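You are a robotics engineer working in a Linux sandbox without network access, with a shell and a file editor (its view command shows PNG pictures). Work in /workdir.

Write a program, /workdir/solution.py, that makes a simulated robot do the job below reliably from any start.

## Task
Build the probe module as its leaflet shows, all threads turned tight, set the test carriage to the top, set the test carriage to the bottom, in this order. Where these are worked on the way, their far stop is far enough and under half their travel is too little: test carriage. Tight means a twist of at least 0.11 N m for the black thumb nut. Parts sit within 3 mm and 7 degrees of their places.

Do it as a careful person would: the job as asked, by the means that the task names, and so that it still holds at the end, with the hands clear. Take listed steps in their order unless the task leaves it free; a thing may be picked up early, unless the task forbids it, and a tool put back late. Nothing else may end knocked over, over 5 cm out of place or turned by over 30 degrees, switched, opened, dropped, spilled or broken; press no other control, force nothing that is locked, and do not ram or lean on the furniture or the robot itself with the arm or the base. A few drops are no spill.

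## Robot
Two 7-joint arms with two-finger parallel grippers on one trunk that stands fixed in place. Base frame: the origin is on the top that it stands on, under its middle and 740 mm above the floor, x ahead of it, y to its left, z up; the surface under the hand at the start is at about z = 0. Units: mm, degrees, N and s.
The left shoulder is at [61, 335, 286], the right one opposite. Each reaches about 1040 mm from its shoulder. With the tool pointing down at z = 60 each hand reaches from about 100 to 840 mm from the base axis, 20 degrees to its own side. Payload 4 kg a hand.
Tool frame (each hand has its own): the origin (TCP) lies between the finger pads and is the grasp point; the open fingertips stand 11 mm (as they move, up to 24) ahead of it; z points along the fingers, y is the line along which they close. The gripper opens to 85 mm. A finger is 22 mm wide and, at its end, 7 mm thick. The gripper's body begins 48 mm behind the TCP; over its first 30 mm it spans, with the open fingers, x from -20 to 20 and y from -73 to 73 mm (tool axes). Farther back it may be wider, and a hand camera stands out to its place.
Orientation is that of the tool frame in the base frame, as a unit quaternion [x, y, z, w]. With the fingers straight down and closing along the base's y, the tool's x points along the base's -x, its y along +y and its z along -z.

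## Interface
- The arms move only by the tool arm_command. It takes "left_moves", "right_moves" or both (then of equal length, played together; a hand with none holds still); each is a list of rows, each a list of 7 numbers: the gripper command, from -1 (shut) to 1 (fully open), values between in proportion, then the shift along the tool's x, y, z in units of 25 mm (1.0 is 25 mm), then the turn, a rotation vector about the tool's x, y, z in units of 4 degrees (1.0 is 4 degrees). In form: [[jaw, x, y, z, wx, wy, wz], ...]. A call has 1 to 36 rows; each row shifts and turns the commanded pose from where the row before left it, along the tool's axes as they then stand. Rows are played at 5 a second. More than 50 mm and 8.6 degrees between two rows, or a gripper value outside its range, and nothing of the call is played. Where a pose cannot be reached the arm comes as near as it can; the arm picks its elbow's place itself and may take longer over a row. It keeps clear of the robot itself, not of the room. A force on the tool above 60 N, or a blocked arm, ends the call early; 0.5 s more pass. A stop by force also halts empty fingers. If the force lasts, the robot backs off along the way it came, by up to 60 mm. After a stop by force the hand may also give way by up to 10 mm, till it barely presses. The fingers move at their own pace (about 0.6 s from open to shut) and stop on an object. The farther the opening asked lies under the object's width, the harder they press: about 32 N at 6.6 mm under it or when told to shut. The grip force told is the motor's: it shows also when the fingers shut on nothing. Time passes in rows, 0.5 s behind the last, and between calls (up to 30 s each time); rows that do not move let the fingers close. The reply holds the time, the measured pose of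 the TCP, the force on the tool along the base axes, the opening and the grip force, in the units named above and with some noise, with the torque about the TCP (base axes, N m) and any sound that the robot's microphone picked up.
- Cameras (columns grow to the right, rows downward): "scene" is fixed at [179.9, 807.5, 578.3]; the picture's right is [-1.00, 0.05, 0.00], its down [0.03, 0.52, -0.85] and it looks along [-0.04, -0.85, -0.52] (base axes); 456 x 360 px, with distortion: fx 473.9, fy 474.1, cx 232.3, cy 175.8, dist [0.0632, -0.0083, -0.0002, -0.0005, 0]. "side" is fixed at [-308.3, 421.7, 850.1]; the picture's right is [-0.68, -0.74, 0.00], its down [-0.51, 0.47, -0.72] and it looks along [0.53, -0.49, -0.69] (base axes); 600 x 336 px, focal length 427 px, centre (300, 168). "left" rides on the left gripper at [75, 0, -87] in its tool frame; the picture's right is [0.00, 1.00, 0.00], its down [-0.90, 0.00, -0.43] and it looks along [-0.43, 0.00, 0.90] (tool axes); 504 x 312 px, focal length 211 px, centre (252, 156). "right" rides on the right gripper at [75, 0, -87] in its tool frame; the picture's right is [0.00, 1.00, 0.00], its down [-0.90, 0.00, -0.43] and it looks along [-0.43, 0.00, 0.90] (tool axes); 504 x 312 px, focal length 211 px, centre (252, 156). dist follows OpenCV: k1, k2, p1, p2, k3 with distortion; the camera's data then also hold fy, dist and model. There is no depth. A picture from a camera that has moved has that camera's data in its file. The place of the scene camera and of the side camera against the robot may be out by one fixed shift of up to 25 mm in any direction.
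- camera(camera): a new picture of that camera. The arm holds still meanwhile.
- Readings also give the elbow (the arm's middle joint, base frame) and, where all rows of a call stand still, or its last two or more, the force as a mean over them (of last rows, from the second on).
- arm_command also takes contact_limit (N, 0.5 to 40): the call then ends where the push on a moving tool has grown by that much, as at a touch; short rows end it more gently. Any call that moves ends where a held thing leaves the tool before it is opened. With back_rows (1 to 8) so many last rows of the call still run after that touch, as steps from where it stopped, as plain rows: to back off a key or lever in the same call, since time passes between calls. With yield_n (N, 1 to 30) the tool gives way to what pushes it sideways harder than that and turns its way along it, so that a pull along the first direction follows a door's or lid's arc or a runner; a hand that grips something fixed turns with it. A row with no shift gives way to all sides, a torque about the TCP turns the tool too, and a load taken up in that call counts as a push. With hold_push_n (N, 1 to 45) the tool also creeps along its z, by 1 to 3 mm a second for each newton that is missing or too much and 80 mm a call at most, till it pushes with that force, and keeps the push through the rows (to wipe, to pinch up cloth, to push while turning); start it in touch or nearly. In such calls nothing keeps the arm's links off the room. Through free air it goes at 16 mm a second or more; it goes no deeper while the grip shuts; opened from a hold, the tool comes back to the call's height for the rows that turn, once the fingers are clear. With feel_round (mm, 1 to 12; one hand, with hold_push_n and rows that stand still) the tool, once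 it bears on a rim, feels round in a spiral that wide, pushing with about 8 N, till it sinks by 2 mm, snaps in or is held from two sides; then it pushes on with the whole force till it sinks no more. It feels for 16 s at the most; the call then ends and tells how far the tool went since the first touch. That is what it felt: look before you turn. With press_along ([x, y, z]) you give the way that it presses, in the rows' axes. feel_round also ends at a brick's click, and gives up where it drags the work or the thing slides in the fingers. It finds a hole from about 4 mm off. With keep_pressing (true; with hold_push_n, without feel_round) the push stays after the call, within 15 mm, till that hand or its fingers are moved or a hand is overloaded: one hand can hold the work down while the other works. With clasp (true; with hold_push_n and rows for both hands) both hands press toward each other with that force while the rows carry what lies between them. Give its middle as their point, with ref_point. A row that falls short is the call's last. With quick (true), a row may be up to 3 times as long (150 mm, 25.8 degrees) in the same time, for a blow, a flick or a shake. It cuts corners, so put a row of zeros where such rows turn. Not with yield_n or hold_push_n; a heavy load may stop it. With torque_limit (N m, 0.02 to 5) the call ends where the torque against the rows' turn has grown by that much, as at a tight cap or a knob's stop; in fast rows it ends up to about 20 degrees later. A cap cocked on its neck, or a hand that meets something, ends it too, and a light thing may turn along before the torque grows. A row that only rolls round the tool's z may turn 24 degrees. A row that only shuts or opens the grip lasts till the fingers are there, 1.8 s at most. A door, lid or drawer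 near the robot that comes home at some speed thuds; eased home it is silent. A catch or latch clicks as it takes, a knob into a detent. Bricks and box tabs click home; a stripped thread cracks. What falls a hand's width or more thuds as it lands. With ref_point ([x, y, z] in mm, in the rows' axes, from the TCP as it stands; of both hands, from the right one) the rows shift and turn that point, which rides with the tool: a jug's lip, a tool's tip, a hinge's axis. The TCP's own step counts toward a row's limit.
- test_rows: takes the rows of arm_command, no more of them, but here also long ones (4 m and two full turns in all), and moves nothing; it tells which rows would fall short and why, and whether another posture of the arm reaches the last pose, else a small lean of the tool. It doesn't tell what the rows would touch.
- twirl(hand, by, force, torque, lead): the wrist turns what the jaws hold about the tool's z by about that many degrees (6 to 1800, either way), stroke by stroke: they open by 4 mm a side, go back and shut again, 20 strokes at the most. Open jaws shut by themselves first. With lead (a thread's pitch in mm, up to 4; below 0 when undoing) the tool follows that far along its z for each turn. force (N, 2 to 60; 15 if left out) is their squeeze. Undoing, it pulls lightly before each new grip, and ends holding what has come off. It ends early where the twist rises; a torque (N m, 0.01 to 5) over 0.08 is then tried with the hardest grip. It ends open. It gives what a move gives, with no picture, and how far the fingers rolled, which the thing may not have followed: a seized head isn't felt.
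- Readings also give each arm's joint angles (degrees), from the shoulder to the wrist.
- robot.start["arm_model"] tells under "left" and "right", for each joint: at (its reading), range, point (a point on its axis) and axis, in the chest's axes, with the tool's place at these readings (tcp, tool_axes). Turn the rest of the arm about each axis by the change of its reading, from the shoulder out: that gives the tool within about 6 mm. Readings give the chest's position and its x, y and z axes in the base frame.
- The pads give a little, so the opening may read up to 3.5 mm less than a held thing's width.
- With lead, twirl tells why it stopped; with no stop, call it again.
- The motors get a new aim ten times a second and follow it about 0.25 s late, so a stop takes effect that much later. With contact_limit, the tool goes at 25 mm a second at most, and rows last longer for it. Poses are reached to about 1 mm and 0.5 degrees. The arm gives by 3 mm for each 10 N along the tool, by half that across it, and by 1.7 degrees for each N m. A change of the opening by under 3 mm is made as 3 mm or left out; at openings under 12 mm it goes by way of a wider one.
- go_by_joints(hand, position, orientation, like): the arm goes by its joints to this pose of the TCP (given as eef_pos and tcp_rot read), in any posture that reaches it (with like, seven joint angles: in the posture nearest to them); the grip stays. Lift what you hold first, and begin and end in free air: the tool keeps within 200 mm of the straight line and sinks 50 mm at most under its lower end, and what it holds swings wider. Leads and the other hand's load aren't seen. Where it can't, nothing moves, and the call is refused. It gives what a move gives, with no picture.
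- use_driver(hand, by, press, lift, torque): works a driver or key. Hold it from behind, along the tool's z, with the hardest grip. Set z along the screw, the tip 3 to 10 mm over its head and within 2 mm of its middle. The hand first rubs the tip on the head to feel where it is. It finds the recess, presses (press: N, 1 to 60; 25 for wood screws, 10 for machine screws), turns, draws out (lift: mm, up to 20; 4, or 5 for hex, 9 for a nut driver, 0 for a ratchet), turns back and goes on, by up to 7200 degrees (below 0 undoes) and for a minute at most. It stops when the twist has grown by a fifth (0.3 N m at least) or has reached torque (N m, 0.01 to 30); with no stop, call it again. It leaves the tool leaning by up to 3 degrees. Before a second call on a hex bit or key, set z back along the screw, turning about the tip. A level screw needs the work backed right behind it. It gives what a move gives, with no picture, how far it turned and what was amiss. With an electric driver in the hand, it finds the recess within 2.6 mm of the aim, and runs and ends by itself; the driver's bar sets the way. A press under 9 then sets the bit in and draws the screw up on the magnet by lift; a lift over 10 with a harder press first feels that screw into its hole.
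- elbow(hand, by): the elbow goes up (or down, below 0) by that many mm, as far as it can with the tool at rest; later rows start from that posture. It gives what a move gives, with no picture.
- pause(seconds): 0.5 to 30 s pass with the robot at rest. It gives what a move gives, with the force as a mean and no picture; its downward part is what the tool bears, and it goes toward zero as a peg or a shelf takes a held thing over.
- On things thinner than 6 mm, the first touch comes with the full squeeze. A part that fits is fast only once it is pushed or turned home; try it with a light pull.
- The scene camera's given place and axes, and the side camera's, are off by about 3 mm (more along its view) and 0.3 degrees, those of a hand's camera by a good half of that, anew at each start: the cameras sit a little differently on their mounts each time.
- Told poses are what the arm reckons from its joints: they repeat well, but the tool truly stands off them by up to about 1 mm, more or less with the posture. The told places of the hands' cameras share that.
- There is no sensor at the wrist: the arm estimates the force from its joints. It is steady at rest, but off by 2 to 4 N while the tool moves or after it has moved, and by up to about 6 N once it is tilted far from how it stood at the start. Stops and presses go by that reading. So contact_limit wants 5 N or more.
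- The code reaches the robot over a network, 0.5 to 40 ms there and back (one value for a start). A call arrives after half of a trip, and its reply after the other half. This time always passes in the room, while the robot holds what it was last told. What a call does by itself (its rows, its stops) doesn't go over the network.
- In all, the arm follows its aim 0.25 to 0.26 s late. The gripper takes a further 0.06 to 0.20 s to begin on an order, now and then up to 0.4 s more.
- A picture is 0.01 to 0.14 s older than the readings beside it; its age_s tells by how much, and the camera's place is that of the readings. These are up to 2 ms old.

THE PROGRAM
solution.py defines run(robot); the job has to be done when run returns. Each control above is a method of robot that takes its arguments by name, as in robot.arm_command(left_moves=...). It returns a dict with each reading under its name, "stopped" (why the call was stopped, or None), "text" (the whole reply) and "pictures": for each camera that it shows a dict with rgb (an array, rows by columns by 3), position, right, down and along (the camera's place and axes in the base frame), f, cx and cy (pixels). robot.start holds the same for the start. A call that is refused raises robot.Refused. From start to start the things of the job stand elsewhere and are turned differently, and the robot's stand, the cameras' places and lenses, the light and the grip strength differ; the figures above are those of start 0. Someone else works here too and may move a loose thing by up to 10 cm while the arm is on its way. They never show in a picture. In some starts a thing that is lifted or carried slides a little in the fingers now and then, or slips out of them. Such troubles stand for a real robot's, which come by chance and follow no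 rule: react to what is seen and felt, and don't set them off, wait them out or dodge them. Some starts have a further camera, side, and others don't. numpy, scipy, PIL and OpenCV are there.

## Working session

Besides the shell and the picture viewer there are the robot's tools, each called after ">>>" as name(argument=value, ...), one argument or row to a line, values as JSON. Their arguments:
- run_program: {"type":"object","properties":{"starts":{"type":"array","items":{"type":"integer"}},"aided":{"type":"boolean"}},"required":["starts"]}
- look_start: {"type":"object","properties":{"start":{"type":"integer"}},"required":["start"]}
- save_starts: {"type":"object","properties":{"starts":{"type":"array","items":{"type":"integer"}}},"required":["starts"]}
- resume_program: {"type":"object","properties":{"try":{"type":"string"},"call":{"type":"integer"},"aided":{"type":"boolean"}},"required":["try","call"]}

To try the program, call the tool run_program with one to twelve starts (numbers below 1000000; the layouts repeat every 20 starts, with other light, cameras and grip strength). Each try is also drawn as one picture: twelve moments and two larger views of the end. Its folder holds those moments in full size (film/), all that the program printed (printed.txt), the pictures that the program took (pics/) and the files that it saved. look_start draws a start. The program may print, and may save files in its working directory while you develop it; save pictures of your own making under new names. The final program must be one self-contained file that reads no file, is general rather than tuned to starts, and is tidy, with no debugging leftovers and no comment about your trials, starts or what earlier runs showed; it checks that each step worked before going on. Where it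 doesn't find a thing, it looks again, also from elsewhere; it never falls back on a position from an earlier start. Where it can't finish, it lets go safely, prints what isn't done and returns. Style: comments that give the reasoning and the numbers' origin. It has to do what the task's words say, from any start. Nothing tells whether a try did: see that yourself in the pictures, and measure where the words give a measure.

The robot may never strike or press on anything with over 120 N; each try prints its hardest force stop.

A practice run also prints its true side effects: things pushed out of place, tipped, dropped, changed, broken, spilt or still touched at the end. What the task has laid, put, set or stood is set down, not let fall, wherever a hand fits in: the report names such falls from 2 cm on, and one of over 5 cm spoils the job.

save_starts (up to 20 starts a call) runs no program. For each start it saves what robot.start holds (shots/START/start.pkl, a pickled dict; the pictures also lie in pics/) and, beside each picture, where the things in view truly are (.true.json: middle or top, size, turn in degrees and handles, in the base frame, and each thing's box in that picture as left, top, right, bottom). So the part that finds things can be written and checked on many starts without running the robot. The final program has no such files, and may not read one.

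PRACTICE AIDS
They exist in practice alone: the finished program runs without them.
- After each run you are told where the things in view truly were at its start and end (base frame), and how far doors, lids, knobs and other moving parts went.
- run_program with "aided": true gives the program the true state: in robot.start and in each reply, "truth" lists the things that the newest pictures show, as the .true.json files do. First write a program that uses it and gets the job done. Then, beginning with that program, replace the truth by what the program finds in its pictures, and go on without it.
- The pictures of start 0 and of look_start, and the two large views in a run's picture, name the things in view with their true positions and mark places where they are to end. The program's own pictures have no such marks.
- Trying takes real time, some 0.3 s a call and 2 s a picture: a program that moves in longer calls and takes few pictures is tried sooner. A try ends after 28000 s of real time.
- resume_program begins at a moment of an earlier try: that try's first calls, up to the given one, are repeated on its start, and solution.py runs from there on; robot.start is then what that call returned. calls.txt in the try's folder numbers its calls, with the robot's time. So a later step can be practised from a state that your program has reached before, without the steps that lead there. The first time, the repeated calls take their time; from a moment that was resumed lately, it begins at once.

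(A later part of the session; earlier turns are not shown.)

```bash
cd /workdir && sed -n 1,400p dev/job.py
```

```text
# ----------------------------------------------------------------------------- ways to take hold

def grasps(part, tipped, lows, pitches, asides):
    """Tool poses that pinch a part so that it can be put down resting `tipped`, each with a cost.

    The fingertips are then at one of the heights `lows`; `asides` shift them across the part.
    """
    kind, body = part.kind, part.shape.solids[0]
    frame = part.pose @ resting(kind, tipped).inverse    # rides with the part, and is level once it rests so
    centre = resting(kind, tipped) @ body.centre
    axis = part.pose @ (body.centre + np.arange(0.25 - body.half[2], body.half[2], 0.5)[:, None] * UP)
    t = fingertip(width(kind))
    corners = np.array([[11, 0, t], [-11, 0, t]])
    floor = (part.pose @ part.shape.skin)[:, 2].min()
    for yaw in np.arange(0, 360.0, min(kind.period, 180) or 15):
        for pitch in pitches:
            R = pointing(yaw, float(pitch))
            lean = angle(frame.R @ R[:, 2], -UP)
            # The fingers have to close level, and across the part's axis.
            if lean > 66 or np.abs(np.array([UP, part.pose.z]) @ frame.R @ R[:, 1]).max() > 0.15:
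                continue
            for low in lows:
                for aside in asides:
                    p = centre - (t - 10) * R[:, 2] + aside * turn(UP, yaw) @ X
                    p[2] = low - (corners @ R.T)[:, 2].min()
                    tool = frame @ Pose(p, R)
                    tool = tool.shifted(max(0, floor + 1.8 - (tool @ corners)[:, 2].min()) * UP)
                    x, _, z = (tool.inverse @ axis).T
                    held = 0.5 * ((np.abs(x) < 9.5) & (z < t - 1)).sum()    # mm of its length that lie between the pads
                    if held > 4:
                        yield tool, lean / 5 + abs(aside) / 2 + max(0, 7 - held) + abs(low - lows[0]) / 4


def back(pose, by):
    return pose @ Pose([0, 0, -by])


# ----------------------------------------------------------------------------- the job

HOVER = STUD_TOP + 14    # the height of a part's underside while it is lined up over the plate
AWKWARD = 30.0    # a grasp that costs more than this is very flat or very tight
RAISED = 65.0    # the carriage is lifted by this much to get at what lies under it: less than half its travel


class Job:
    def __init__(self, robot):
        if DBG.job: self.__dict__ = DBG.job; return  #dbg
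        robot = Spy(robot)  #dbg
        self.link = Link(robot)
        DBG.link = self.link  #dbg
        self.arms = [Arm(self.link, name) for name in ("left", "right")]
        self.bench = Bench([Thing(MAST, Pose())] + [Thing(ARM_FOOT, Pose(arm.chain.shoulder)) for arm in self.arms])
        self.holder_shift = np.zeros(3)    # how far the holder has been slid from its place
        self.tries = []    # the tool poses that have been looked or grasped from in this step

    # ---- getting about

    def other(self, arm):
        return self.arms[arm is self.arms[0]]

    def back_off(self, arm, things):
        """Gets a hand clear: up or back along its fingers, and once it is above the studs, to wherever there is room."""
        stations, lift = [arm.pose], self.bench.raised if self.bench.stand else 0
        while len(stations) < 8 and hand_gaps(arm.hand, stations[-1:], things, arm.load, LOOSE_TOP)[0] < SPARE:
            here, ways = stations[-1], [UP]
            if hand_gaps(arm.hand, [here], [], arm.load, STUD_TOP + lift)[0] > 5:
                ways += [unit(way) for way in lattice([-1, 0, 1], [-1, 0, 1], [0, 1]) if way[:2].any()]
            if not arm.part or here.p[2] < PLATE + lift:
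                ways.append(-here.z)
            ways = [here.way_to(here.shifted(25 * way), 5, 8) for way in ways]
            stations.append(max(ways, key=lambda way: np.minimum(clearance(arm.hand, way, things), SPARE).sum())[-1])
        note('  back off',[p.p.round() for p in stations])  #dbg
        arm.slide(*stations, pace=(15, 8))

    def travel(self, arm, posture, things):
        """Takes an arm to a posture. Its way by the joints is not exactly known, so that has to begin in the clear."""
        if hand_gaps(arm.hand, [arm.pose], things, arm.load, LOOSE_TOP)[0] < ROOM:
            self.back_off(arm, things)
        travel(arm, posture, things + self.other(arm).as_things())

    def park(self, arm, things):
        if np.abs(arm.joints - PARKED)[:6].max() > 2:
            self.travel(arm, PARKED, things)
        arm.busy = False

    def begin(self, plan, things=None):
        """Takes an arm to the first pose of a plan, with the other one out of its way."""
        arm, things = plan.arm, things or self.bench.things()
        self.park(self.other(arm), things)
        arm.busy = True
        if not arm.part and arm.asked > plan.opening + 20:
            arm.set_opening(plan.opening)
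        self.travel(arm, plan.posture, things)
        if not arm.part:
            arm.asked = plan.opening
        arm.slide(plan.route[0])

    @staticmethod
    def is_at(plan):
        return plan.arm.busy and np.abs(plan.posture - plan.arm.joints).max() < 12

    def tried(self, tool):
        """How often a pose within 45 mm and 21 degrees of this one has been tried in this step."""
        return sum(np.linalg.norm(tool.p - other.p) < 45 and np.trace(tool.R.T @ other.R) > 2.87 for other in self.tries)

    # ---- looking

    def survey(self):
        """Looks the whole bench over from above the height of anything on it."""
        # Nothing is known yet, so the hands stay high and the elbows within 110 mm outside the shoulders.
        unknown = [box(100, 900, -600, 700, 0, 290), box(-400, 900, -600, self.arms[1].chain.shoulder[1] - 110, 0, 1200),
                   box(600, 900, -600, 700, 0, 1200)]
        things = self.bench.fixed + [Thing(Shape([solid], 400), Pose()) for solid in unknown]
        views = [arm.look() for arm in self.arms]
        for arm in self.arms:
            if arm.pose.p[2] < 345:
                arm.slide(arm.pose.shifted((345 - arm.pose.p[2]) * UP))
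        for shift in (0, 80):
            for arm in self.arms:
                for x, y, yaw in ((220, 250, -90), (420, 250, -90), (420, 20, -90), (220, 20, -90), (300, 130, 0)):
                    pose = Pose([x + shift, arm.side * (y + shift), 335], pointing(arm.side * yaw))
                    if plan := cheapest([Option(0, [pose], 85)], [arm], things):
                        self.begin(plan, things)
                        views.append(arm.look())
            if self.bench.find_stand(views):
                return self.bench.update(views, REACHED)
        raise Trouble("the test stand was not found")

    def inspect(self, spot, sought=None):
        """Looks at a spot on the bench from somewhere that shows the ground about it; from elsewhere each time."""
        things = self.bench.things()
        ground = lattice([-20, 0, 20], [-20, 0, 20], [8]) + [*spot[:2], 0]
        ground = ground[np.min([thing.distance(ground) for thing in self.bench.steady], 0) > 3]
        options = []
        for yaw, pitch, distance in lattice(np.arange(0, 360, 30), [0, 20, 40], [240, 280]) if len(ground) else ():
            # The spot is to show 12 degrees above the picture's middle, clear of the fingers.
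            R = pointing(yaw, pitch)
            camera = ground.mean(0) - distance * pointing(yaw, pitch + 13)[:, 2]
            hidden = 1 - in_sight(camera, ground, self.bench.steady).mean()
            tool = Pose(camera - R @ self.arms[0].nominal.p, R)
            options.append(Option(25 * hidden + pitch / 20 + 6 * self.tried(tool), [tool], 60))
        if plan := cheapest(options, self.arms, things):
            note('INSPECT',np.round(spot),plan.arm.name,round(plan.route[0].yaw),round(180-plan.route[0].tilt),round(plan.cost,1))  #dbg
            self.tries += plan.route
            self.begin(plan)
            self.bench.update([plan.arm.look()], square(spot, 170), sought)

    def locate(self, kind):
        """A likely sighting of a kind. Hints are followed up by turns with a search under the plate and from the hand outward."""
        bench = self.bench
        for again in (False, True):
            hand = max(self.arms, key=lambda arm: arm.busy).pose.p * [1, 1, 0]
            spots = sorted(lattice(np.arange(110, 600, 200), np.arange(-330, 400, 170), [0]), key=lambda spot: np.linalg.norm(spot - hand))
            spots = [*bench.stand @ np.array([[-35.0, 0, 0], [45, 0, 0]]), *spots]
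            followed, searched = [], 0
            while searched < len(spots):
                hints = sorted((part for part in bench.sightings if part.kind is kind), key=lambda part: -part.score)
                if bench.best(kind) and bench.best(kind).score > LIKELY:
                    return bench.best(kind)
                hints = [part.middle for part in hints if sum(np.linalg.norm(part.middle - spot) < 25 for spot in followed) < 2]
                if hints and len(followed) <= searched:
                    followed.append(hints[0])
                    self.inspect(hints[0], kind)
                else:
                    self.inspect(spots[searched], kind)
                    searched += 1
            if not again and bench.raised < 10:
                self.move_carriage(RAISED)
        raise Lost(f"the {kind.name} was not found")

    # ---- taking a part

    def vantage(self, above, x):
        """A pose for a first look at the plate, far enough from the one above the seat at x to give depth."""
        return above.shifted(((35 if x < 10 else -30) - x) * self.bench.stand.R[:, 0])

    def place_options(self, kind, grip, x):
        """Ways to bring a part that is held like this home: a pose to look from, one above the seat, and the seat."""
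        for yaw in np.arange(0, 360.0, kind.period or 15):
            home = self.bench.carriage.pose @ Pose([x, 0, kind.seat], turn(UP, yaw)) @ grip.inverse
            above = home.shifted((HOVER - kind.seat) * UP)
            cost = abs(wrap(home.yaw - self.bench.stand.yaw, 180)) / 30
            yield Option(cost, [self.vantage(above, x), above, home], round(width(kind)) + 7)

    def plan_place(self, arm, kind, grip, x, things):
        return cheapest(self.place_options(kind, grip, x), [arm], things)

    def plan_aside(self, arm, kind, grip, tipped, things, near, count):
        """A way to stand a part that is held like this on a free spot of the bench, one of so many about a point."""
        if kind is BOARD and not tipped:
            homes = [holder.pose @ grip.inverse for holder in things if holder.shape is HOLDER.shape]
            return cheapest([Option(0, [down.shifted(90 * UP), down], 46) for down in homes], [arm], things)
        spots = self.bench.stand @ lattice(np.arange(-160, 41, 40), np.arange(-200, 181, 40), [0])
        spots = spots[spots[:, 0] > 140]
        room = np.min([thing.distance(spots + z * UP) for thing in things for z in (10, 45)], 0) - kind.shape.radius
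        merit = np.linalg.norm(spots - near * [1, 1, 0], axis=1) / 100 + np.maximum(70 - room, 0) / 8
        opening, options = min(round(width(kind)) + 14, 85), []
        # A part that sits deeper in the fingers than planned is let go a millimetre or two above the bench.
        held = resting(kind, tipped) @ grip.inverse
        held = held.shifted(np.clip(1.5 - hand_gaps(gripper(opening), [held], [])[0], 0, 4) * UP)
        for i in [i for i in np.argsort(merit) if room[i] > 25][:count]:
            # The hand that rights a lying part comes from its top, so that should point away from the stand.
            outward = np.sign((self.bench.stand.inverse @ spots[i])[1]) * self.bench.stand.R[:, 1]
            for yaw in np.arange(0, 360.0, 30):
                down = Pose(spots[i], turn(UP, yaw)) @ held
                cost = merit[i] + 5 * bool(tipped) * (1 - (down @ grip).z @ outward)
                options.append(Option(cost, [down.shifted(90 * UP), down], opening))
        return cheapest(options, [arm], things)

    def plan_pick(self, part, x):
        """How to take a part for its seat at x, and how it is to rest if it must be put down first (else None).

        With no x, it is only to be put elsewhere.
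        """
        kind, things = part.kind, self.bench.things(part)
        rise = (17 if kind is BOARD and part.pose.tilt < 20 else 2) * UP    # the board has to come out of its slot

        def attempt(tipped, ways, onward):
            options = [Option(cost + extra + 10 * self.tried(tool), [back(tool, 120), back(tool, 50), tool],
                              min(round(width(kind)) + room, 85))
                       for tool, cost in ways for room, extra in ((14, 0), (7, 3))]
            known = {}

            def further(arm, plan):
                grip = plan.route[-1].inverse @ part.pose
                skin = part.pose @ part.shape.skin
                shown = max(in_sight(tool @ arm.mount.p, skin, things).mean() for tool in plan.route[:2])
                way_out = along([tool.shifted(rise) @ grip for tool in plan.route[::-1]])
                room = clearance(part.shape, way_out, things)
                if shown < 0.6 or room.min() < min(room[0], 2) - 1:
                    return np.inf
                # Grips that differ by a turn of the part that leaves it the same are put down in the same way.
                rested = resting(kind, tipped) @ grip.inverse
                heading = wrap(rested.yaw, kind.period or 1) if not tipped else rested.yaw
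                key = (arm, round(heading / 20), *np.round(grip.p), *np.round(grip.z, 1))
                if key not in known:
                    known[key] = onward(arm, grip)
                return 6 * (1 - shown) + known[key].cost / 2 if known[key] else np.inf

            return cheapest(options, self.arms, things, further)

        if x is not None and self.bench.raised < 10:
            pitches = range(-45, 46, 15) if kind.period > 90 else range(-30, 31, 15)
            ways = grasps(part, 0, (kind.low, kind.low + 2.5, kind.low + 8), pitches, (0, -4, 4))
            if plan := attempt(0, ways, lambda arm, grip: self.plan_place(arm, kind, grip, x, things)):
                return plan, None
        if kind is BOARD and not part.lying:
            return None, None
        # A hand can right a part by a quarter turn at most. One that is upside down, or lies the wrong way, is laid down first.
        for tipped in (0, *kind.rests[:part.pose.tilt > 20]):
            lows = sorted({max(1.8, kind.low + by) for by in (8, 0, -8, -16)}, key=lambda low: abs(low - kind.low))
            ways = grasps(part, tipped, [1.8, 5] if tipped else lows, (0, 15, 30, 35, 45, -15, -30, -45, -55, -60, -65), (0, -6, 6))
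            if plan := attempt(tipped, ways, lambda arm, grip: self.plan_aside(arm, kind, grip, tipped, things, part.middle, 8)):
                return plan, tipped
        return None, None

    def fetch(self, kind, x):
        """Ends with a part of this kind in a hand, held so that it can be brought home; gives that arm."""
        bench, seen, stuck = self.bench, [], 0
        for _ in range(16):
            part = self.locate(kind)
            if bench.raised > 10 and not bench.by_carriage(part):
                self.move_carriage(0)
            plan, tipped = self.plan_pick(part, x)
            note('PLAN',kind.name,part.middle.round(1),round(part.pose.tilt),round(part.pose.yaw),round(part.score,2),*((plan.arm.name,'yaw',round(plan.route[-1].yaw),'lean',round(180-plan.route[-1].tilt),'open',plan.opening,'cost',round(plan.cost,1),'tipped',tipped,plan.posture.round()) if plan else ['none']),true(kind.name,part.middle))  #dbg
            if not plan or plan.cost > AWKWARD and stuck < 2:
                # It may only have been seen badly, so it is looked at again before room is made.
                stuck += 1
                if stuck % 2 == 0:
                    self.make_room(part, stuck // 2)
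                self.inspect(part.middle, kind)
                seen = []
            elif not (seen and self.is_at(plan)):
                self.begin(plan)
                seen = [plan.arm.look()]
                bench.update(seen, square(part.middle, 120), kind)
            else:
                taken, seen = self.pick(part, plan, seen), []
                if taken and tipped is None:
                    return plan.arm
                if taken:
                    self.set_aside(plan.arm, tipped)
                    if bench.raised > 10:
                        self.move_carriage(0)
        raise Trouble(f"the {kind.name} could not be taken")

    def make_room(self, part, attempt):
        """Gets out of a hand's way what may hinder it at a part: by turns the carriage, and the nearest loose thing."""
        bench = self.bench
        with suppress(Blocked):
            if part.kind is BOARD and not part.lying and attempt % 2:
                self.clear_holder(part)
            elif bench.by_carriage(part) and attempt % 2:
                self.move_carriage(RAISED if bench.raised < 10 else 0)
            else:
                self.clear_about(part.middle, part)

    def clear_about(self, spot, *but):
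        """Puts the loose thing that stands nearest to a spot elsewhere, unless it is somebody else's."""
        near = [part for part in self.bench.loose if part.kind is not STRANGER and part not in but
                and 3 < part.distance(spot) < 60 and not (part.kind is BOARD and not part.lying)]
        for part in sorted(near, key=lambda part: part.distance(spot)):
            note('CLEAR',part.kind.name,part.middle.round())  #dbg
            if part.kind is HOLDER:
                shifts = 30 * turn(UP, np.arange(0, 360.0, 30)) @ X
                return self.slide_holder(sorted(shifts, key=lambda shift: -part.distance(spot - shift))[:4])
            plan, tipped = self.plan_pick(part, None)
            if plan:
                self.begin(plan)
                if self.pick(part, plan, [plan.arm.look()]):
                    self.set_aside(plan.arm, tipped)
                return None
        return None

    def take_hold(self, part, plan, views):
        """Shuts the fingers on a part after a second look from nearer; tells whether it is between them."""
        arm, bench, kind = plan.arm, self.bench, part.kind
        far, near, tool = plan.route[:3]
        others, grip = bench.things(part), tool.inverse @ part.pose
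        self.tries.append(tool)
        arm.asked = plan.opening
        arm.slide(far, near)
        views = views + [arm.look()]
        there = bench.confirm(part, views)
        tool = part.pose @ grip.inverse
        if not there or hand_gaps(arm.hand, [tool], others)[0] < -0.5:
            arm.slide(far)
            self.inspect(part.middle, kind)
            return False
        arm.slide(back(tool, 45))
        if arm.feel_to((tool, 5)) and np.linalg.norm(arm.pose.p - tool.p) > 2.5:
            raise Trouble(f"the fingers met something on their way to the {kind.name}")
        # Shutting centres the part between the fingers.
        grip.p[[0, 2]] = (arm.pose.inverse @ part.pose).p[[0, 2]]
        arm.set_opening(0)
        note('  shut',arm.opening,arm.reading('gripper_force'),(arm.pose.p-tool.p).round(1),arm.force)  #dbg
        bench.sightings = [other for other in bench.sightings if not other.overlaps(part)]
        if not -4 < arm.opening - width(kind) < 2.5:
            arm.set_opening(min(max(plan.opening, arm.opening + 8), 85))
            arm.slide(near, far, pace=(15, 8))
            self.inspect(part.middle, kind)
            return False
        arm.grip = grip
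        self.tries.pop()
        return True

    def pick(self, part, plan, views):
        """Takes a part and lifts it clear; tells whether it is in the hand."""
        if not self.take_hold(part, plan, views):
            return False
        arm, kind, grip, others = plan.arm, part.kind, plan.arm.grip, self.bench.things(part)
        arm.part, tool = part, arm.aim
        # The part still stands on the bench, so its height is known, and one view tells where it is across the pads.
        view = arm.look()
        self.see_load(arm,View({'rgb':view.rgb,'f':view.f,'cx':view.centre[0]+.5,'cy':view.centre[1]+.5},view.camera,view.own),view.tool)  #dbg
        seen = refine(Thing(part.shape, view.tool @ grip), [view], others, [2, 0.2, 0.01, 0.01, 0.01, 0.01], view.tool.R, 2.4)
        arm.grip = view.tool.inverse @ seen
        note('  grip',(arm.grip.p-grip.p).round(1))  #dbg
        rise = (17 if kind is BOARD else 2) * UP
        arm.slide(tool.shifted(rise), back(tool, 50).shifted(rise), pace=(8, 8))
        arm.slide(back(tool, 120).shifted(rise))
        self.see_load(arm)  #dbg
        return True

    def slide_holder(self, shifts):
        """Slides the holder along the bench by one of these shifts; the earlier ones are preferred."""
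        bench, holder = self.bench, self.locate(HOLDER)
        load = [part for part in bench.loose if part.kind is BOARD and holder.distance(part.middle) < 12]
        things = bench.things(holder, *load)
        options = []
        for rank, shift in enumerate(shifts):
            room = clearance(holder.shape, along([holder.pose, holder.pose.shifted(shift)]), things)
            if room.min() > min(room[0], 4) - 0.5:
                for tool, cost in grasps(holder, 0, [HOLDER.low], range(-45, 46, 15), [0]):
                    route = [back(tool, 120), back(tool, 50), tool, tool.shifted(shift), back(tool.shifted(shift), 60)]
                    options.append(Option(cost + 3 * np.sqrt(rank), route, 50))
        plan = cheapest(options, self.arms, things)
        if not plan:
            raise Blocked("the holder cannot be moved")
        arm, shift = plan.arm, plan.route[3].p - plan.route[2].p
        note('HOLDER',holder.pose.p.round(),shift,arm.name,round(plan.cost,1))  #dbg
        self.begin(plan)
        if self.take_hold(holder, plan, [arm.look()]):
            before = arm.pose.p
            arm.feel_to((arm.aim.shifted(shift + 0.5 * UP), 4), limit=10)
            shift = (arm.pose.p - before) * [1, 1, 0]
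            for part in (holder, *load):
                part.pose = part.pose.shifted(shift)
            bench.sightings.append(holder)
            self.holder_shift = self.holder_shift + shift
            arm.ease()
            arm.set_opening(plan.opening)
            arm.slide(back(arm.aim, 60), pace=(15, 8))

    def clear_holder(self, board):
        """Slides the holder to where a hand has room to take the board straight from above."""
        things = [thing for thing in self.bench.things(board) if thing.shape is not HOLDER.shape]
        tools = [tool for tool, _ in grasps(board, 0, [BOARD.low], [0], [0])]
```

```bash
cd /workdir && sed -n 400,800p dev/job.py
```

```text
        tools = [tool for tool, _ in grasps(board, 0, [BOARD.low], [0], [0])]
        shifts = lattice(np.arange(-120, 121, 10), np.arange(-120, 121, 10), [0])
        room = np.max([clearance(gripper(50), [tool.shifted(shift + z * UP) for shift in shifts for z in (0, 40, 80)], things)
                       .reshape(-1, 3).min(1) for tool in tools], 0)
        self.slide_holder(sorted(shifts[(room > 10) & shifts.any(1)], key=np.linalg.norm)[:40])

    def see_load(self, arm, v=None, t=None):
        """A view past the load, after checking that it is still there."""
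        view = v or arm.look()
        if v: view.tool = t  #dbg
        load = Thing(arm.part.shape, view.tool @ arm.grip)
        out = []  #dbg
        for sp in ([3,.3,.01,.01,.01,.01],[3,.3,3,.01,4,.01]):  #dbg
            p = refine(load,[view],[],sp,view.tool.R); d = view.tool.inverse @ p  #dbg
            out += [(d.p-arm.grip.p).round(1),Rotation.from_matrix(d.R@arm.grip.R.T).as_rotvec(degrees=True)[1].round(1),match(Thing(load.shape,p),[view])[0].round(2)]  #dbg
        note('  in hand',match(load,[view])[0].round(2),*out,'w',arm.opening,'true',[((np.array(t[0])-load.middle)@view.tool.R,t[1]) for t in true(arm.part.kind.name,load.middle)])  #dbg
        keep('hand',dict(call=DBG.calls,kind=arm.part.kind.name,grip=(arm.grip.p,arm.grip.R),tool=(view.tool.p,view.tool.R),camera=(view.camera.p,view.camera.R),opening=arm.opening,true=true(arm.part.kind.name,load.middle)))  #dbg
        if arm.opening < width(arm.part.kind) - 5:
            raise Dropped(f"the {arm.part.kind.name} is no longer in the hand")
        view.own.append(load)
        return view

    # ---- putting a part down

    def let_go(self, arm, opening):
        part, arm.part = arm.part, None
        part.pose = arm.pose @ arm.grip
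        arm.ease()
        arm.set_opening(opening)
        return part

    def set_aside(self, arm, tipped=0):
        """Stands the load on a free spot of the bench, which is looked at first; if need be far off, or on another side."""
        kind = arm.part.kind
        for looked in range(4):
            plans = (self.plan_aside(arm, kind, arm.grip, rest, self.bench.things(), arm.part.middle, count)
                     for rest in dict.fromkeys((tipped, 0, *kind.rests)) for count in (8, 60))
            if not (plan := next(filter(None, plans), None)):
                break
            above, down = plan.route
            note('ASIDE',down.p.round(),round(down.yaw),round(180-down.tilt),plan.posture.round())  #dbg
            if looked and self.is_at(plan):
                arm.slide(above, down.shifted(15 * UP), pace=(20, 8))
                arm.feel_to((down.shifted(3 * UP), 4), (down.shifted(-6 * UP), 1), limit=5)
                note('  down',(arm.pose.p-down.p).round(1),arm.force)  #dbg
                part = self.let_go(arm, plan.opening)
                rest = down @ arm.grip
                part.pose, part.score = rest.shifted(-(rest @ kind.shape.skin)[:, 2].min() * UP), SURE + 0.1
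                self.bench.sightings.append(part)
                return arm.slide(down.shifted(30 * UP), above, pace=(15, 8))
            self.begin(plan)
            self.bench.update([self.see_load(arm)], square((down @ arm.grip).p, 120))
        raise Trouble(f"there is no free spot for the {kind.name}")

    def sight_stand(self, views):
        """Fits the carriage to views from this posture; they share the arm's small errors, which so drop out."""
        bench = self.bench
        before = bench.carriage.pose  #dbg
        bench.move_carriage(refine(bench.carriage, views, bench.things(bench.carriage), [1.1, 1.1, 0.7, 0.01, 0.01, 0.2], search=1.6))
        note('  stand',(bench.carriage.pose.p-before.p).round(1),bench.carriage.pose.p.round(1),round(bench.carriage.pose.yaw,2),match(bench.carriage,views,bench.things(bench.carriage))[0].round(2))  #dbg

    def insert(self, arm, home):
        """Lowers the load toward its seat, feeling for the way in where it catches; tells whether it got there."""
        kind = arm.part.kind
        mouth = kind.mouth - kind.seat

        def excess():
            return arm.pose.p[2] - home.p[2]

        def up(by):
            return Pose([*arm.aim.p[:2], home.p[2] + by], home.R)

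        arm.feel_to((up(mouth + 3), 5), (up(mouth - 3), 1.5), (up(2), 4), (up(-2), 1.2))
        note('  insert',(arm.pose.p-home.p).round(1),arm.force)  #dbg
        slack = 5 if kind is WHEEL else 2.2
        if excess() > slack:
            # A chamfer often takes it in by itself.
            arm.press(7, rows=10)
            note('  nudge',(arm.pose.p-home.p).round(1),arm.force)  #dbg
        for _ in range(2):
            if excess() > slack:
                arm.press(9, rows=3, feel_round=2 if kind is BOARD else 4)
                note('  feel',(arm.pose.p-home.p).round(1),arm.force)  #dbg
                arm.ease()
        # The pads hold a little over 20 N by friction.
        arm.press(min(kind.push, 15))
        note('  press',(arm.pose.p-home.p).round(1),arm.force)  #dbg
        # It may have slid down in the fingers; 3 mm past the mouth it stays in when let go, and is then checked by eye.
        # The board also goes all the way down beside its slot, 4.9 mm off.
        return excess() < min(mouth - 3, 8) and np.linalg.norm((arm.pose.p - home.p)[:2]) < (2.5 if kind is BOARD else 6)

    def place(self, arm, x):
        """Brings the load to its seat and gives it; if it will not go in, it is set aside."""
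        bench, kind = self.bench, arm.part.kind
        for _ in range(3):
            plan = self.plan_place(arm, kind, arm.grip, x, bench.things())
            if not plan:
                break
            note('PLACE',kind.name,'yaw',round(plan.route[2].yaw),'cost',round(plan.cost,1),plan.posture.round())  #dbg
            self.begin(plan)
            views = [self.see_load(arm)]
            arm.slide(plan.route[1])
            views.append(self.see_load(arm))
            before = bench.carriage.pose
            self.sight_stand(views)
            _, above, home = [bench.carriage.pose @ before.inverse @ pose for pose in plan.route]
            arm.slide(above)
            if not self.insert(arm, home):
                arm.ease()
                arm.slide(Pose([*arm.pose.p[:2], above.p[2]], above.R), pace=(10, 8))
                continue
            part = self.let_go(arm, plan.opening)
            part.pose = bench.carriage.pose @ Pose([x, 0, kind.seat], (bench.carriage.pose.inverse @ home @ arm.grip).R)
            bench.seated.append(part)
            arm.slide(Pose([*arm.pose.p[:2], above.p[2]], arm.aim.R), pace=(15, 8))
            return part
        self.set_aside(arm)
        raise Trouble(f"the {kind.name} would not go into its place")

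    def press_home(self, part, excess):
        """Pushes a part the last of its way with the shut fingertips."""
        options = []
        for yaw in np.arange(0, 360.0, 15):
            touch = Pose(part.top + (fingertip(0) + 1) * UP, pointing(yaw))
            options.append(Option(0, [touch.shifted(max(HOVER - part.top[2], excess + 15) * UP), touch], 0))
        plan = cheapest(options, self.arms, self.bench.things(part))
        if not plan:
            raise Trouble(f"the fingers cannot get at the {part.kind.name}")
        arm, (above, touch) = plan.arm, plan.route
        self.begin(plan)
        arm.set_opening(0)
        arm.slide(touch.shifted((excess + 8) * UP), pace=(20, 8))
        arm.feel_to((touch.shifted(-3 * UP), 1.5))
        note('  touch',(arm.pose.p-touch.p).round(1),arm.force)  #dbg
        arm.press(max(part.kind.push, 20), rows=8)
        note('  pressed',(arm.pose.p-touch.p).round(1),arm.force)  #dbg
        arm.ease()
        arm.slide(above, pace=(15, 8))

    def excess(self, part):
        """Looks at a part on the plate from the side: by how many mm does it stand too high? None if it is not there."""
        bench, options = self.bench, []
        spot, mount = part.middle, self.arms[0].nominal
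        for bearing, yaw, pitch in lattice([-120, -105, -90, -75, -60, 60, 75, 90, 105, 120], np.arange(0, 360, 30), [0, 25]):
            # From 45 degrees above, a millimetre of height makes most of a pixel.
            eye, R = spot + 150 * (bench.stand.R @ turn(UP, bearing) @ X + UP), pointing(yaw, pitch)
            right, down, depth = (spot - eye) @ R @ mount.R
            if abs(right) < 0.9 * depth and -0.5 * depth < down < 0.15 * depth:
                best = 115 if part.kind is BOARD else 90    # from right beside it, the board would be seen edge-on
                tool = Pose(eye - R @ mount.p, R)
                options.append(Option(abs(abs(bearing) - best) / 10 + 6 * self.tried(tool), [tool], 36))
        plan = cheapest(options, self.arms, bench.things())
        if not plan:
            raise Trouble(f"there is no view of the {part.kind.name}")
        self.tries += plan.route
        self.begin(plan)
        view = plan.arm.look()
        others = bench.things(part)
        # One view leaves the distance open, but that is the same for the part as for the plate.
        carriage = refine(bench.carriage, [view], bench.things(bench.carriage), [1.1, 1.1, 0.3, 0.01, 0.01, 0.1], search=1.6)
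        seen = Thing(part.shape, carriage @ bench.carriage.pose.inverse @ part.pose)
        shifts = lattice([-0.7, 0, 0.7], [0], np.arange(-2.5, 24, 0.5))
        # Upright edges tell nothing of the height, so each edge counts by how far it moves when the part is raised.
        edges = view.outline(seen, others)
        weights = np.abs((unit(view.project(edges.points + UP) - edges.pixels) * edges.normals).sum(1))
        scores = view.agreement(edges, shifts) @ weights / max(weights.sum(), 15) if len(weights) else np.zeros(len(shifts))
        keep('check',dict(call=DBG.calls,kind=part.kind.name,pose=(seen.pose.p,seen.pose.R),camera=(view.camera.p,view.camera.R)))  #dbg
        # Rings along a part, such as the spring's coils, repeat; the seat is given the benefit of the doubt.
        best = (scores * np.where(shifts[:, 2] < 2, 1, 0.85)).argmax()
        seen.pose = seen.pose.shifted(shifts[best])
        score = scores[best] * (0.3 + 0.7 * paint_share(seen, [Cues(view, bench.steady)], others))
        note('CHECK',part.kind.name,shifts[best],round(scores[best],2),round(score,2),'else',shifts[(scores*(shifts[:,2]>2.9)).argmax()],(scores*(shifts[:,2]>2.9)).max().round(2),(carriage.p-bench.carriage.pose.p).round(1),plan.arm.name,round(plan.route[0].yaw),part.middle.round(1),true(part.kind.name,part.middle))  #dbg
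        return shifts[best, 2] if score > HINT else None

    def check(self, part):
        """Makes sure that a part that has been put in sits in its place; one that stands proud is pressed down first."""
        excess = self.excess(part)
        if excess is None or excess > 2:
            excess = self.excess(part)
        if excess is not None and excess > 2 and part.kind is not NUT:
            self.press_home(part, excess)
            excess = self.excess(part)
        if excess is not None and excess <= 2:
            return
        # A nut that stands proud is turned again; any other part is loose again.
        if excess is None or part.kind is not NUT:
            self.bench.seated.remove(part)
        if excess is not None:
            part.pose, part.score = part.pose.shifted(excess * UP), SURE
            self.bench.sightings += [part] * (part.kind is not NUT)
        raise Trouble(f"the {part.kind.name} does not sit in its place")

    def tighten(self, nut, x):
        """Screws a nut down onto the cover, stroke by stroke, till it is tight."""
        bench, options = self.bench, []
        rise = (NUT.low + fingertip(width(NUT))) * UP
        to_go = nut.pose.p[2] - bench.raised - NUT_TIGHT
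        for yaw, sweep in lattice(np.arange(0, 360, 15), [180, 120]):
            grip = Pose(nut.pose.p + rise, pointing(yaw))
            route = [self.vantage(grip.shifted(19 * UP), x), grip.shifted(19 * UP), grip]
            route += [grip.shifted(-to_go * UP).turned(a) for a in np.linspace(0, sweep, 5)[1:]]
            options.append(Option(1500 / sweep, route, 27))
        plan = cheapest(options, self.arms, bench.things(nut))
        if not plan:
            raise Trouble("there is no room to turn the thumb nut")
        arm, (_, above, grip, *_, end) = plan.arm, plan.route
        note('TIGHTEN',arm.name,round(grip.yaw),round(end.yaw),round(plan.cost,1),plan.posture.round())  #dbg
        self.begin(plan)
        views = [arm.look()]
        arm.slide(above)
        self.sight_stand(views + [arm.look()])
        grip = Pose(nut.pose.p + rise, grip.R)
        if arm.feel_to((grip, 5)) and arm.pose.p[2] > grip.p[2] + 2.5:
            raise Trouble("the fingers met something on their way to the thumb nut")

        def rolled(pose):
            return wrap(grip.yaw - pose.yaw - 150) + 150

        def roll(pose, by):
            return [pose.turned(a) for a in np.linspace(0, by, int(abs(by) / 23.5) + 2)]

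        def stroke(by, **limit):
            """Shuts, turns, opens and turns back; tells whether the turn was stopped, and how far it went."""
            arm.asked = 0
            # A first row that stands still lasts till the fingers are shut or open. The hand then bears down a little,
            # or it would lift the carriage by the nut.
            stopped = arm.play([arm.aim] + roll(arm.aim.shifted(-1.5 * UP), by), **limit)
            if arm.opening < width(NUT) - 5:
                raise Trouble("the thumb nut is not between the fingers")
            advance = max(rolled(arm.pose), 10) / 360 * THREAD_PITCH
            nut.pose = nut.pose.shifted(-np.clip(to_go, 0, advance) * UP)
            note('  stroke',round(to_go-advance,2),(arm.pose.p-nut.pose.p-rise).round(1),round(rolled(arm.pose)),arm.opening,arm.force,arm.reading('moment'))  #dbg
            arm.asked = plan.opening
            arm.play(roll(arm.aim, -rolled(arm.aim)) + [Pose(nut.pose.p + rise, grip.R)], rest=0)
            if to_go < .5 and TRACE_NUT: arm.look(); note('    nut',true('nut',nut.middle))  #dbg
            return bool(stopped), advance

        # The wrist's torque reading wanders by 0.15 N m, so the nut is taken to be down once three strokes have been
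        # stopped by a rise of 0.3 N m, or else once it has been given two turns more than it should need.
        stops = 0
        while stops < 3 and to_go > -2 * THREAD_PITCH:
            stopped, advance = stroke(rolled(end), **({"torque_limit": 0.3} if to_go < THREAD_PITCH / 2 else {}))
            stops, to_go = stops + stopped, to_go - advance
        # The last stroke goes on till the pads slip on the nut: that takes 0.14 N m with a grip of 22 N, 0.25 with 39 N.
        stroke(rolled(end))
        arm.slide(above, pace=(15, 8))

    def build_in(self, kind, x):
        """One step of the leaflet. After trouble it goes on from where it got to."""
        bench = self.bench
        there = [part for part in bench.seated if part.kind is kind and abs((bench.stand.inverse @ part.pose.p)[0] - x) < 10]
        part = there[0] if there else self.place(self.fetch(kind, x), x)
        if kind is NUT:
            self.tighten(part, x)
        elif kind.push > 15:
            self.press_home(part, 2)
        self.check(part)
        self.tries.clear()
        self.return_holder()

    def return_holder(self):
        """Slides the holder back as far as there is room, if it has been moved by much: within 50 mm it counts as in place."""
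        for _ in range(3):
            off = np.linalg.norm(self.holder_shift)
            if off > 35:
                with suppress(Blocked):
                    self.slide_holder([self.holder_shift * (left / off - 1) for left in (0, 10, 20, 30)])

    # ---- the carriage

    def plan_carriage(self, heights):
        """A way to take the carriage by its handle, and to go to these heights with it."""
        bench, options = self.bench, []
        bare = Thing(Shape(CARRIAGE.solids[:-1], 2.5), bench.carriage.pose)
        for yaw, lean, outward in lattice([90, -90], [10, 20, 30, 45], [0, 7, 14, 20]):
            # The fingers close across the handle, and lean away from the module.
            R = bench.stand.R @ pointing(yaw, lean * np.sign(yaw))
            tool = Pose(bench.carriage.pose @ (HANDLE - outward * Y) - (fingertip(15) - 9) * R[:, 2], R)
            ends = [tool.shifted((height - bench.raised) * UP) for height in (max(heights), heights[-1])]
            route = [back(tool, 110), back(tool, 50), tool, *ends, back(ends[-1], 110)]
            for opening in (32, 24):
                gap = clearance(gripper(opening), along(route[:3]), [bare] + bench.seated).min()
                if gap > 2:
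                    options.append(Option(lean / 15 + outward / 4 + max(0, 10 - gap) + (opening < 30), route, opening))
        return cheapest(options, self.arms, bench.things(bench.carriage, *bench.seated))

    def move_carriage(self, *heights):
        """Takes the carriage by its handle to each of these heights in turn; it is eased against the stops at the ends."""
        bench, handle = self.bench, self.bench.stand @ HANDLE
        for attempt in range(4):
            if plan := self.plan_carriage(heights):
                break
            # What is in the way may only have been seen badly.
            if attempt == 2:
                self.clear_about(handle)
            self.inspect(handle)
        else:
            raise Blocked("there is no way to the carriage's handle")
        arm, before = plan.arm, bench.carriage.pose
        note('CARRIAGE',heights,arm.name,round(plan.route[2].yaw),round(180-plan.route[2].tilt),(before.inverse@plan.route[2]).p.round(1),plan.opening,round(plan.cost,1),plan.posture.round())  #dbg
        self.begin(plan)
        views = [arm.look()]
        arm.slide(plan.route[1])
        self.sight_stand(views + [arm.look()])
        tool = bench.carriage.pose @ before.inverse @ plan.route[2]
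        arm.slide(back(tool, 30))
        if arm.feel_to((tool, 5)) and np.linalg.norm(arm.pose.p - tool.p) > 3:
            raise Trouble("the fingers met something on their way to the handle")
        arm.set_opening(0)
        note('  shut',arm.opening,(arm.pose.p-tool.p).round(1),arm.force)  #dbg
        reached = []
        if 11 < arm.opening < 18:
            below = arm.pose.p[2] - bench.raised
            for height in heights:
                way = np.sign(height - bench.raised)
                goal = Pose([*tool.p[:2], below + height], tool.R)
                legs = [(goal.shifted(-8 * way * UP), 5), (goal.shifted(4 * way * UP), 2)] if height in (0, TRAVEL) else [(goal, 5)]
                touched = arm.feel_to(*legs, limit=15)
                self.link.call("pause", seconds=1.0)
                bench.move_carriage(bench.carriage.pose.shifted((np.clip(arm.pose.p[2] - below, 0, TRAVEL) - bench.raised) * UP))
                note('  moved',round(bench.raised,1),touched,arm.force,arm.opening)  #dbg
                arm.look(); note('  truth',true('carriage'))  #dbg
                reached.append(abs(bench.raised - height) < 3)
            # The hand gives way after a touch, and takes the carriage with it.
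            if heights[-1] == 0:
                arm.press(4)
            arm.ease()
        arm.set_opening(plan.opening)
        arm.slide(back(arm.aim, 50), pace=(15, 8))
        views = [arm.look()]
        arm.slide(back(arm.aim, 60))
        self.sight_stand(views + [arm.look()])
        note('  truth',true('carriage'))  #dbg
        if not (reached and all(reached) and abs(bench.raised - heights[-1]) < 3):
            self.inspect(handle)
            raise Trouble("the carriage did not go where it should")

    # ---- the whole

    def recover(self):
        """After trouble: gets the hands clear and empty."""
        for arm in self.arms:
            if arm.part and arm.opening < width(arm.part.kind) - 5:
                arm.part = None
            if arm.busy:
                if not arm.part and arm.asked == 0:
                    arm.set_opening(min(arm.opening + 10, 85))
                self.back_off(arm, self.bench.things() if self.bench.stand else [])
            if arm.part:
                self.set_aside(arm)

    def persist(self, step):
        """Tries a step till it goes without trouble, up to five times."""
        why = None
        for _ in range(5):
            try:
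                if why:
                    self.recover()
                return step()
            except Lost:
                raise
            except Trouble as trouble:
                why = str(trouble)
                if isinstance(trouble, Dropped):
                    for arm in self.arms:
                        arm.part = None
            note('TROUBLE',why); DBG.troubles+=1  #dbg
            if DBG.troubles>MAX_TROUBLES: raise Lost('practice: '+why)  #dbg
        raise Trouble(why)

    def finish(self):
        self.recover()
        for arm in self.arms:
            if self.bench.stand:
                self.park(arm, self.bench.things())


def run(robot):
    resumed = restore(robot)  #dbg
    job = Job(robot)
    steps = [("finding the things", job.survey)]
    steps += [(f"the {kind.name}", lambda kind=kind, x=x: job.build_in(kind, x)) for kind, x in STEPS]
    steps += [("the carriage's run to the top and the bottom", lambda: job.move_carriage(TRAVEL, 0))]
    if resumed: steps = steps[-resumed[1]:]  #dbg
    try:
        while steps:
            save(job,len(steps))  #dbg
            job.persist(steps[0][1])
            steps.pop(0)
    except Trouble as trouble:
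        print(f"Stopped, because {trouble}. Not done: {', '.join(name for name, _ in steps)}.")
    try:
        job.persist(job.finish)
    except Trouble as trouble:
        print(f"The hands are not clear, because {trouble}.")
    note('END',len(steps))  #dbg
```

```bash
cd /workdir && cat dev/see.py
```

```text
# ----------------------------------------------------------------------------- seeing

def finger_edges():
    """The sharp edges of the wide-open fingers and of the palm, in the tool frame."""
    lines = [((11, 44, 7.6), (11, 49, 7.6)), ((-9, 42.85, 11.15), (7, 42.85, 11.2)), ((-11, 42.85, -24), (-11, 42.85, 8)),
             ((11, 44.2, -24), (11, 44.15, 7)), ((11, 49.4, -24), (11, 49.4, 0)), ((11, 45, -26.45), (11, 49, -26.45)),
             ((12, 8.5, -49.6), (12, 14.5, -49.6)), ((12, 1.5, -51.25), (12, 6.5, -49.9))]
    return joined([stroke(np.multiply(a, [1, side, 1]), np.multiply(b, [1, side, 1]), 1.2) for a, b in lines for side in (1, -1)])


def in_sight(eye, points, things):
    """Which points can be seen from an eye past these things."""
    seen = np.ones(len(points), bool)
    if things and len(points):
        middles = np.array([thing.middle for thing in things]) - eye
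        along = np.maximum(middles @ unit(points - eye).T, 0)
        passing = (middles ** 2).sum(1)[:, None] - along ** 2
        for thing, near in zip(things, passing < np.square([[thing.shape.radius + 2] for thing in things])):
            near &= seen
            if near.any():
                back = thing.pose.inverse
                seen[near] = thing.shape.hit(back @ eye, back @ points[near], 0.7).min(1) > 1
    return seen


Edges = namedtuple("Edges", "points pixels normals")


class View:
    """A picture, the true place of the camera that took it, and the hand that shows in it."""

    def __init__(self, picture, camera, own=()):
        self.picture, self.camera, self.own = picture, camera, list(own)
        self.rgb, self.f = np.asarray(picture["rgb"], np.float32), picture["f"]
        self.centre = np.array([picture["cx"], picture["cy"]]) - 0.5    # the told centre counts from the pixels' corner
        self.size = np.array(self.rgb.shape[1::-1])
        self.filled = {}

    def suited_to(self, thing):
        """The view in which a thing shows as one body: the bright gaps between a spring's coils are filled."""
        radius = min(round(thing.shape.mesh / 2 * self.f / np.linalg.norm(thing.middle - self.camera.p)), 6)
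        if radius and radius not in self.filled:
            rgb = cv2.morphologyEx(self.rgb, cv2.MORPH_OPEN, cv2.getStructuringElement(cv2.MORPH_ELLIPSE, (2 * radius + 1,) * 2))
            self.filled[radius] = View({**self.picture, "rgb": rgb}, self.camera, self.own)
        return self.filled.get(radius, self)

    def project(self, points):
        local = (points - self.camera.p) @ self.camera.R
        return local[..., :2] / np.maximum(local[..., 2:], 1) * self.f + self.centre

    def inside(self, pixels):
        return ((pixels > 3) & (pixels < self.size - 4)).all(-1)

    def shows(self, points, others=()):
        """Which points lie in the picture with neither the hand nor one of the other things before them."""
        seen = self.inside(self.project(points))
        seen[seen] = in_sight(self.camera.p, points[seen], [*self.own, *others])
        return seen

    def edges(self, points, ways):
        """Edge points in the picture; those of edges that point at the camera are left out."""
        pixels = self.project(points)
        along = self.project(points + 0.1 * ways) - pixels
        keep = np.linalg.norm(along, axis=1) * np.linalg.norm(points - self.camera.p, axis=1) > 0.03 * self.f
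        return Edges(points[keep], pixels[keep], unit(along[keep])[:, ::-1] * [1, -1])

    def outline(self, thing, others=()):
        eye = thing.pose.inverse @ self.camera.p
        points, ways = thing.shape.outline(eye)
        seen = thing.shape.hit(eye, points).min(1) > 1
        points, ways = thing.pose @ points[seen], ways[seen] @ thing.pose.R.T
        seen = self.shows(points, others)
        return self.edges(points[seen], ways[seen])

    @cached_property
    def gradient(self):
        smooth = cv2.GaussianBlur(self.rgb, (0, 0), 0.6)
        return cv2.Scharr(smooth, -1, 1, 0) / 32, cv2.Scharr(smooth, -1, 0, 1) / 32

    @cached_property
    def faint(self):
        """The gradient below which an edge is not told from grain and soft shadows: three times the usual one."""
        gx, gy = self.gradient
        return float(np.sqrt(9 * np.median((gx * gx + gy * gy).sum(2)) + 4))

    @cached_property
    def grain(self):
        """The edge direction at each pixel as (cos, sin) of twice its angle, fading where the edge is faint."""
        gx, gy = self.gradient
        xx, yy, xy = (gx * gx).sum(2), (gy * gy).sum(2), (gx * gy).sum(2)
        return np.dstack([xx - yy, 2 * xy]) / (xx + yy + self.faint ** 2)[..., None]

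    @cached_property
    def rays(self):
        """The sight line of each pixel, in the base frame."""
        pixels = (np.dstack(np.meshgrid(*map(np.arange, self.size))) - self.centre) / self.f
        return (pixels @ self.camera.R[:, :2].T + self.camera.z).astype(np.float32)

    @cached_property
    def level_grain(self):
        """The same for the heading that each pixel's edge has in the room if it is a level one."""
        across = np.arctan2(self.grain[..., 1], self.grain[..., 0]) / 2
        along = np.dstack([-np.sin(across), np.cos(across)]) @ self.camera.R[:, :2].T
        level = along * self.rays[..., 2:] - self.rays * along[..., 2:]
        twice = 2 * np.arctan2(level[..., 1], level[..., 0])
        return (np.dstack([np.cos(twice), np.sin(twice)]) * np.linalg.norm(self.grain, axis=2, keepdims=True)).astype(np.float32)

    def agreement(self, edges, shifts):
        """For each shift of a thing, how well (-1 to 1) each of its edge points lies on an edge of its own direction."""
        nx, ny = edges.normals.T
        found = sample(self.grain, self.project(edges.points + shifts[:, None]))
        return found[..., 0] * (nx * nx - ny * ny) + found[..., 1] * 2 * nx * ny

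    def offsets(self, edges, reach):
        """How far along its normal each point has to go to the picture's nearest edge, and how sure that edge is."""
        steps = np.arange(-reach - 0.5, reach + 0.6, 0.25)
        where = edges.pixels[:, None] + steps[:, None] * edges.normals[:, None]
        gx, gy = (sample(g, where, cv2.INTER_CUBIC) for g in self.gradient)
        nx, ny = edges.normals.T[..., None, None]
        across, along = np.linalg.norm(gx * nx + gy * ny, axis=2), np.linalg.norm(gx * ny - gy * nx, axis=2)
        middle = across[:, 2:-2]
        peak = (middle >= across[:, 1:-3]) & (middle > across[:, 3:-1]) & (middle > 2 * along[:, 2:-2])
        merit = peak * np.sqrt(middle) * np.exp(-(steps[2:-2] / reach) ** 2)
        best = merit.argmax(1) + 2
        before, top, after = (across[np.arange(len(best)), best + k] for k in (-2, 0, 2))
        between = np.clip((before - after) / 2 / np.minimum(before - 2 * top + after, -1e-6), -1, 1)
        return steps[best] + between / 2, (merit.max(1) > 0) * top ** 2 / (top ** 2 + 4 * self.faint ** 2)


def sample(image, pixels, how=cv2.INTER_LINEAR):
    return cv2.remap(image, pixels.astype(np.float32), None, how)


def fit(pose, edges_at, views, spread, axes=np.eye(3), reaches=(3, 2, 1.5, 1.5)):
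    """Moves a pose till the edges that `edges_at(pose, view)` gives lie on the pictures' edges.

    `spread` is how far off the pose may be: mm along the `axes`, then degrees about them.
    """
    prior = np.diag(1 / np.square(spread, dtype=float))
    step = np.zeros(6)
    fitted = pose
    for reach in reaches:
        normal, pull = prior.copy(), -prior @ step
        for view in views:
            edges = edges_at(fitted, view)
            if len(edges.points) < 4:
                continue
            offset, sure = view.offsets(edges, reach)
            # An edge is good to 0.3 px, and some four neighbouring points share their error.
            weight = sure / (1 + (offset / (0.3 * reach)) ** 2) ** 2 / (4 * 0.3 ** 2)
            local = view.camera.inverse @ edges.points
            slope = np.column_stack([edges.normals, -(edges.normals * local[:, :2]).sum(1) / local[:, 2]])
            slope = slope * view.f / local[:, 2:] @ view.camera.R.T
            jacobian = np.hstack([slope @ axes, np.radians(np.cross(edges.points - fitted.p, slope) @ axes)])
            normal += jacobian.T @ (jacobian * weight[:, None])
            pull += jacobian.T @ (weight * offset)
        step += np.linalg.solve(normal, pull)
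        fitted = Pose(pose.p + axes @ step[:3], turn(axes @ step[3:], 1) @ pose.R)
    return fitted


def camera_mount(pictures, nominal):
    """Where a hand's camera truly sits on the tool, from where the open fingers show in its pictures."""
    points, ways = finger_edges()
    points, ways = nominal.inverse @ points, ways @ nominal.R
    views = [View(picture, Pose()) for picture in pictures]
    # The mount is off by about 1 mm across the view, 2 mm along it and 0.1 degrees.
    shifts = lattice(np.arange(-4, 4.1, 0.5), np.arange(-4, 4.1, 0.5), np.arange(-7, 7.1))
    score = sum(view.agreement(view.edges(points, ways), shifts).mean(1) for view in views)
    seen = fit(Pose(shifts[score.argmax()]), lambda pose, view: view.edges(pose @ points, ways), views,
               [1, 1, 2, 0.1, 0.1, 0.1])
    return nominal @ seen.inverse


def match(thing, views, others=(), shifts=np.zeros((1, 3))):
    """For each shift of a thing, the share of its outline that the pictures bear out; a mere glimpse counts for less."""
    total, count = np.zeros(len(shifts)), 0
    for view in views:
        edges = view.outline(thing, others)
        n = len(edges.points)
        if n:
            every = n // 60 + 1 if len(shifts) > 1 else 1
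            total += n * view.agreement(Edges(*(column[::every] for column in edges)), shifts).mean(1)
            count += n
    return total / max(count, 50)


def evenness(thing, views, others):
    """1 if a thing's outline is borne out in every direction, down to 0 if not: two parallel lines do not make a tube."""
    directions = turn(UP, np.arange(0, 180.0, 45))[:, :2, 0]
    worst = usual = 0.0
    for view in views:
        edges = view.outline(thing, others)
        if len(edges.points):
            borne = view.agreement(edges, np.zeros((1, 3)))[0]
            weights = (directions @ edges.normals.T) ** 4
            worst += len(borne) * ((weights @ borne + 3 * borne.mean()) / (weights.sum(1) + 3)).min()
            usual += borne.sum()
    # A real thing's worst direction is borne out about three quarters as well as its usual one.
    return np.sqrt(np.clip(worst / max(0.75 * usual, 1), 0, 1))


def refine(thing, views, others, spread, axes=np.eye(3), search=4.0, swing=0.0):
    """The thing's pose by these pictures, looked for within `search` mm and `swing` degrees of its present one."""
    step = max(0.8, search / 6)
    shifts = lattice(*[np.arange(-search, search + 0.1, step) if s > 1 else [0] for s in spread[:3]]) @ axes.T
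    turns = int(np.radians(swing) * thing.shape.radius / step / 1.5)
    tries = []
    for yaw in np.arange(-turns, turns + 1) * swing / max(turns, 1):
        turned = turn(axes[:, 2], yaw) @ thing.pose.R
        pose = Pose(thing.middle - turned @ thing.shape.middle, turned)
        scores = match(Thing(thing.shape, pose), views, others, shifts) - 1e-4 * (np.linalg.norm(shifts, axis=1) + abs(yaw))
        tries.append((scores.max(), pose.shifted(shifts[scores.argmax()])))
    start = max(tries, key=lambda t: t[0])[1]
    return fit(start, lambda pose, view: view.outline(Thing(thing.shape, pose), others), views, spread, axes)
```

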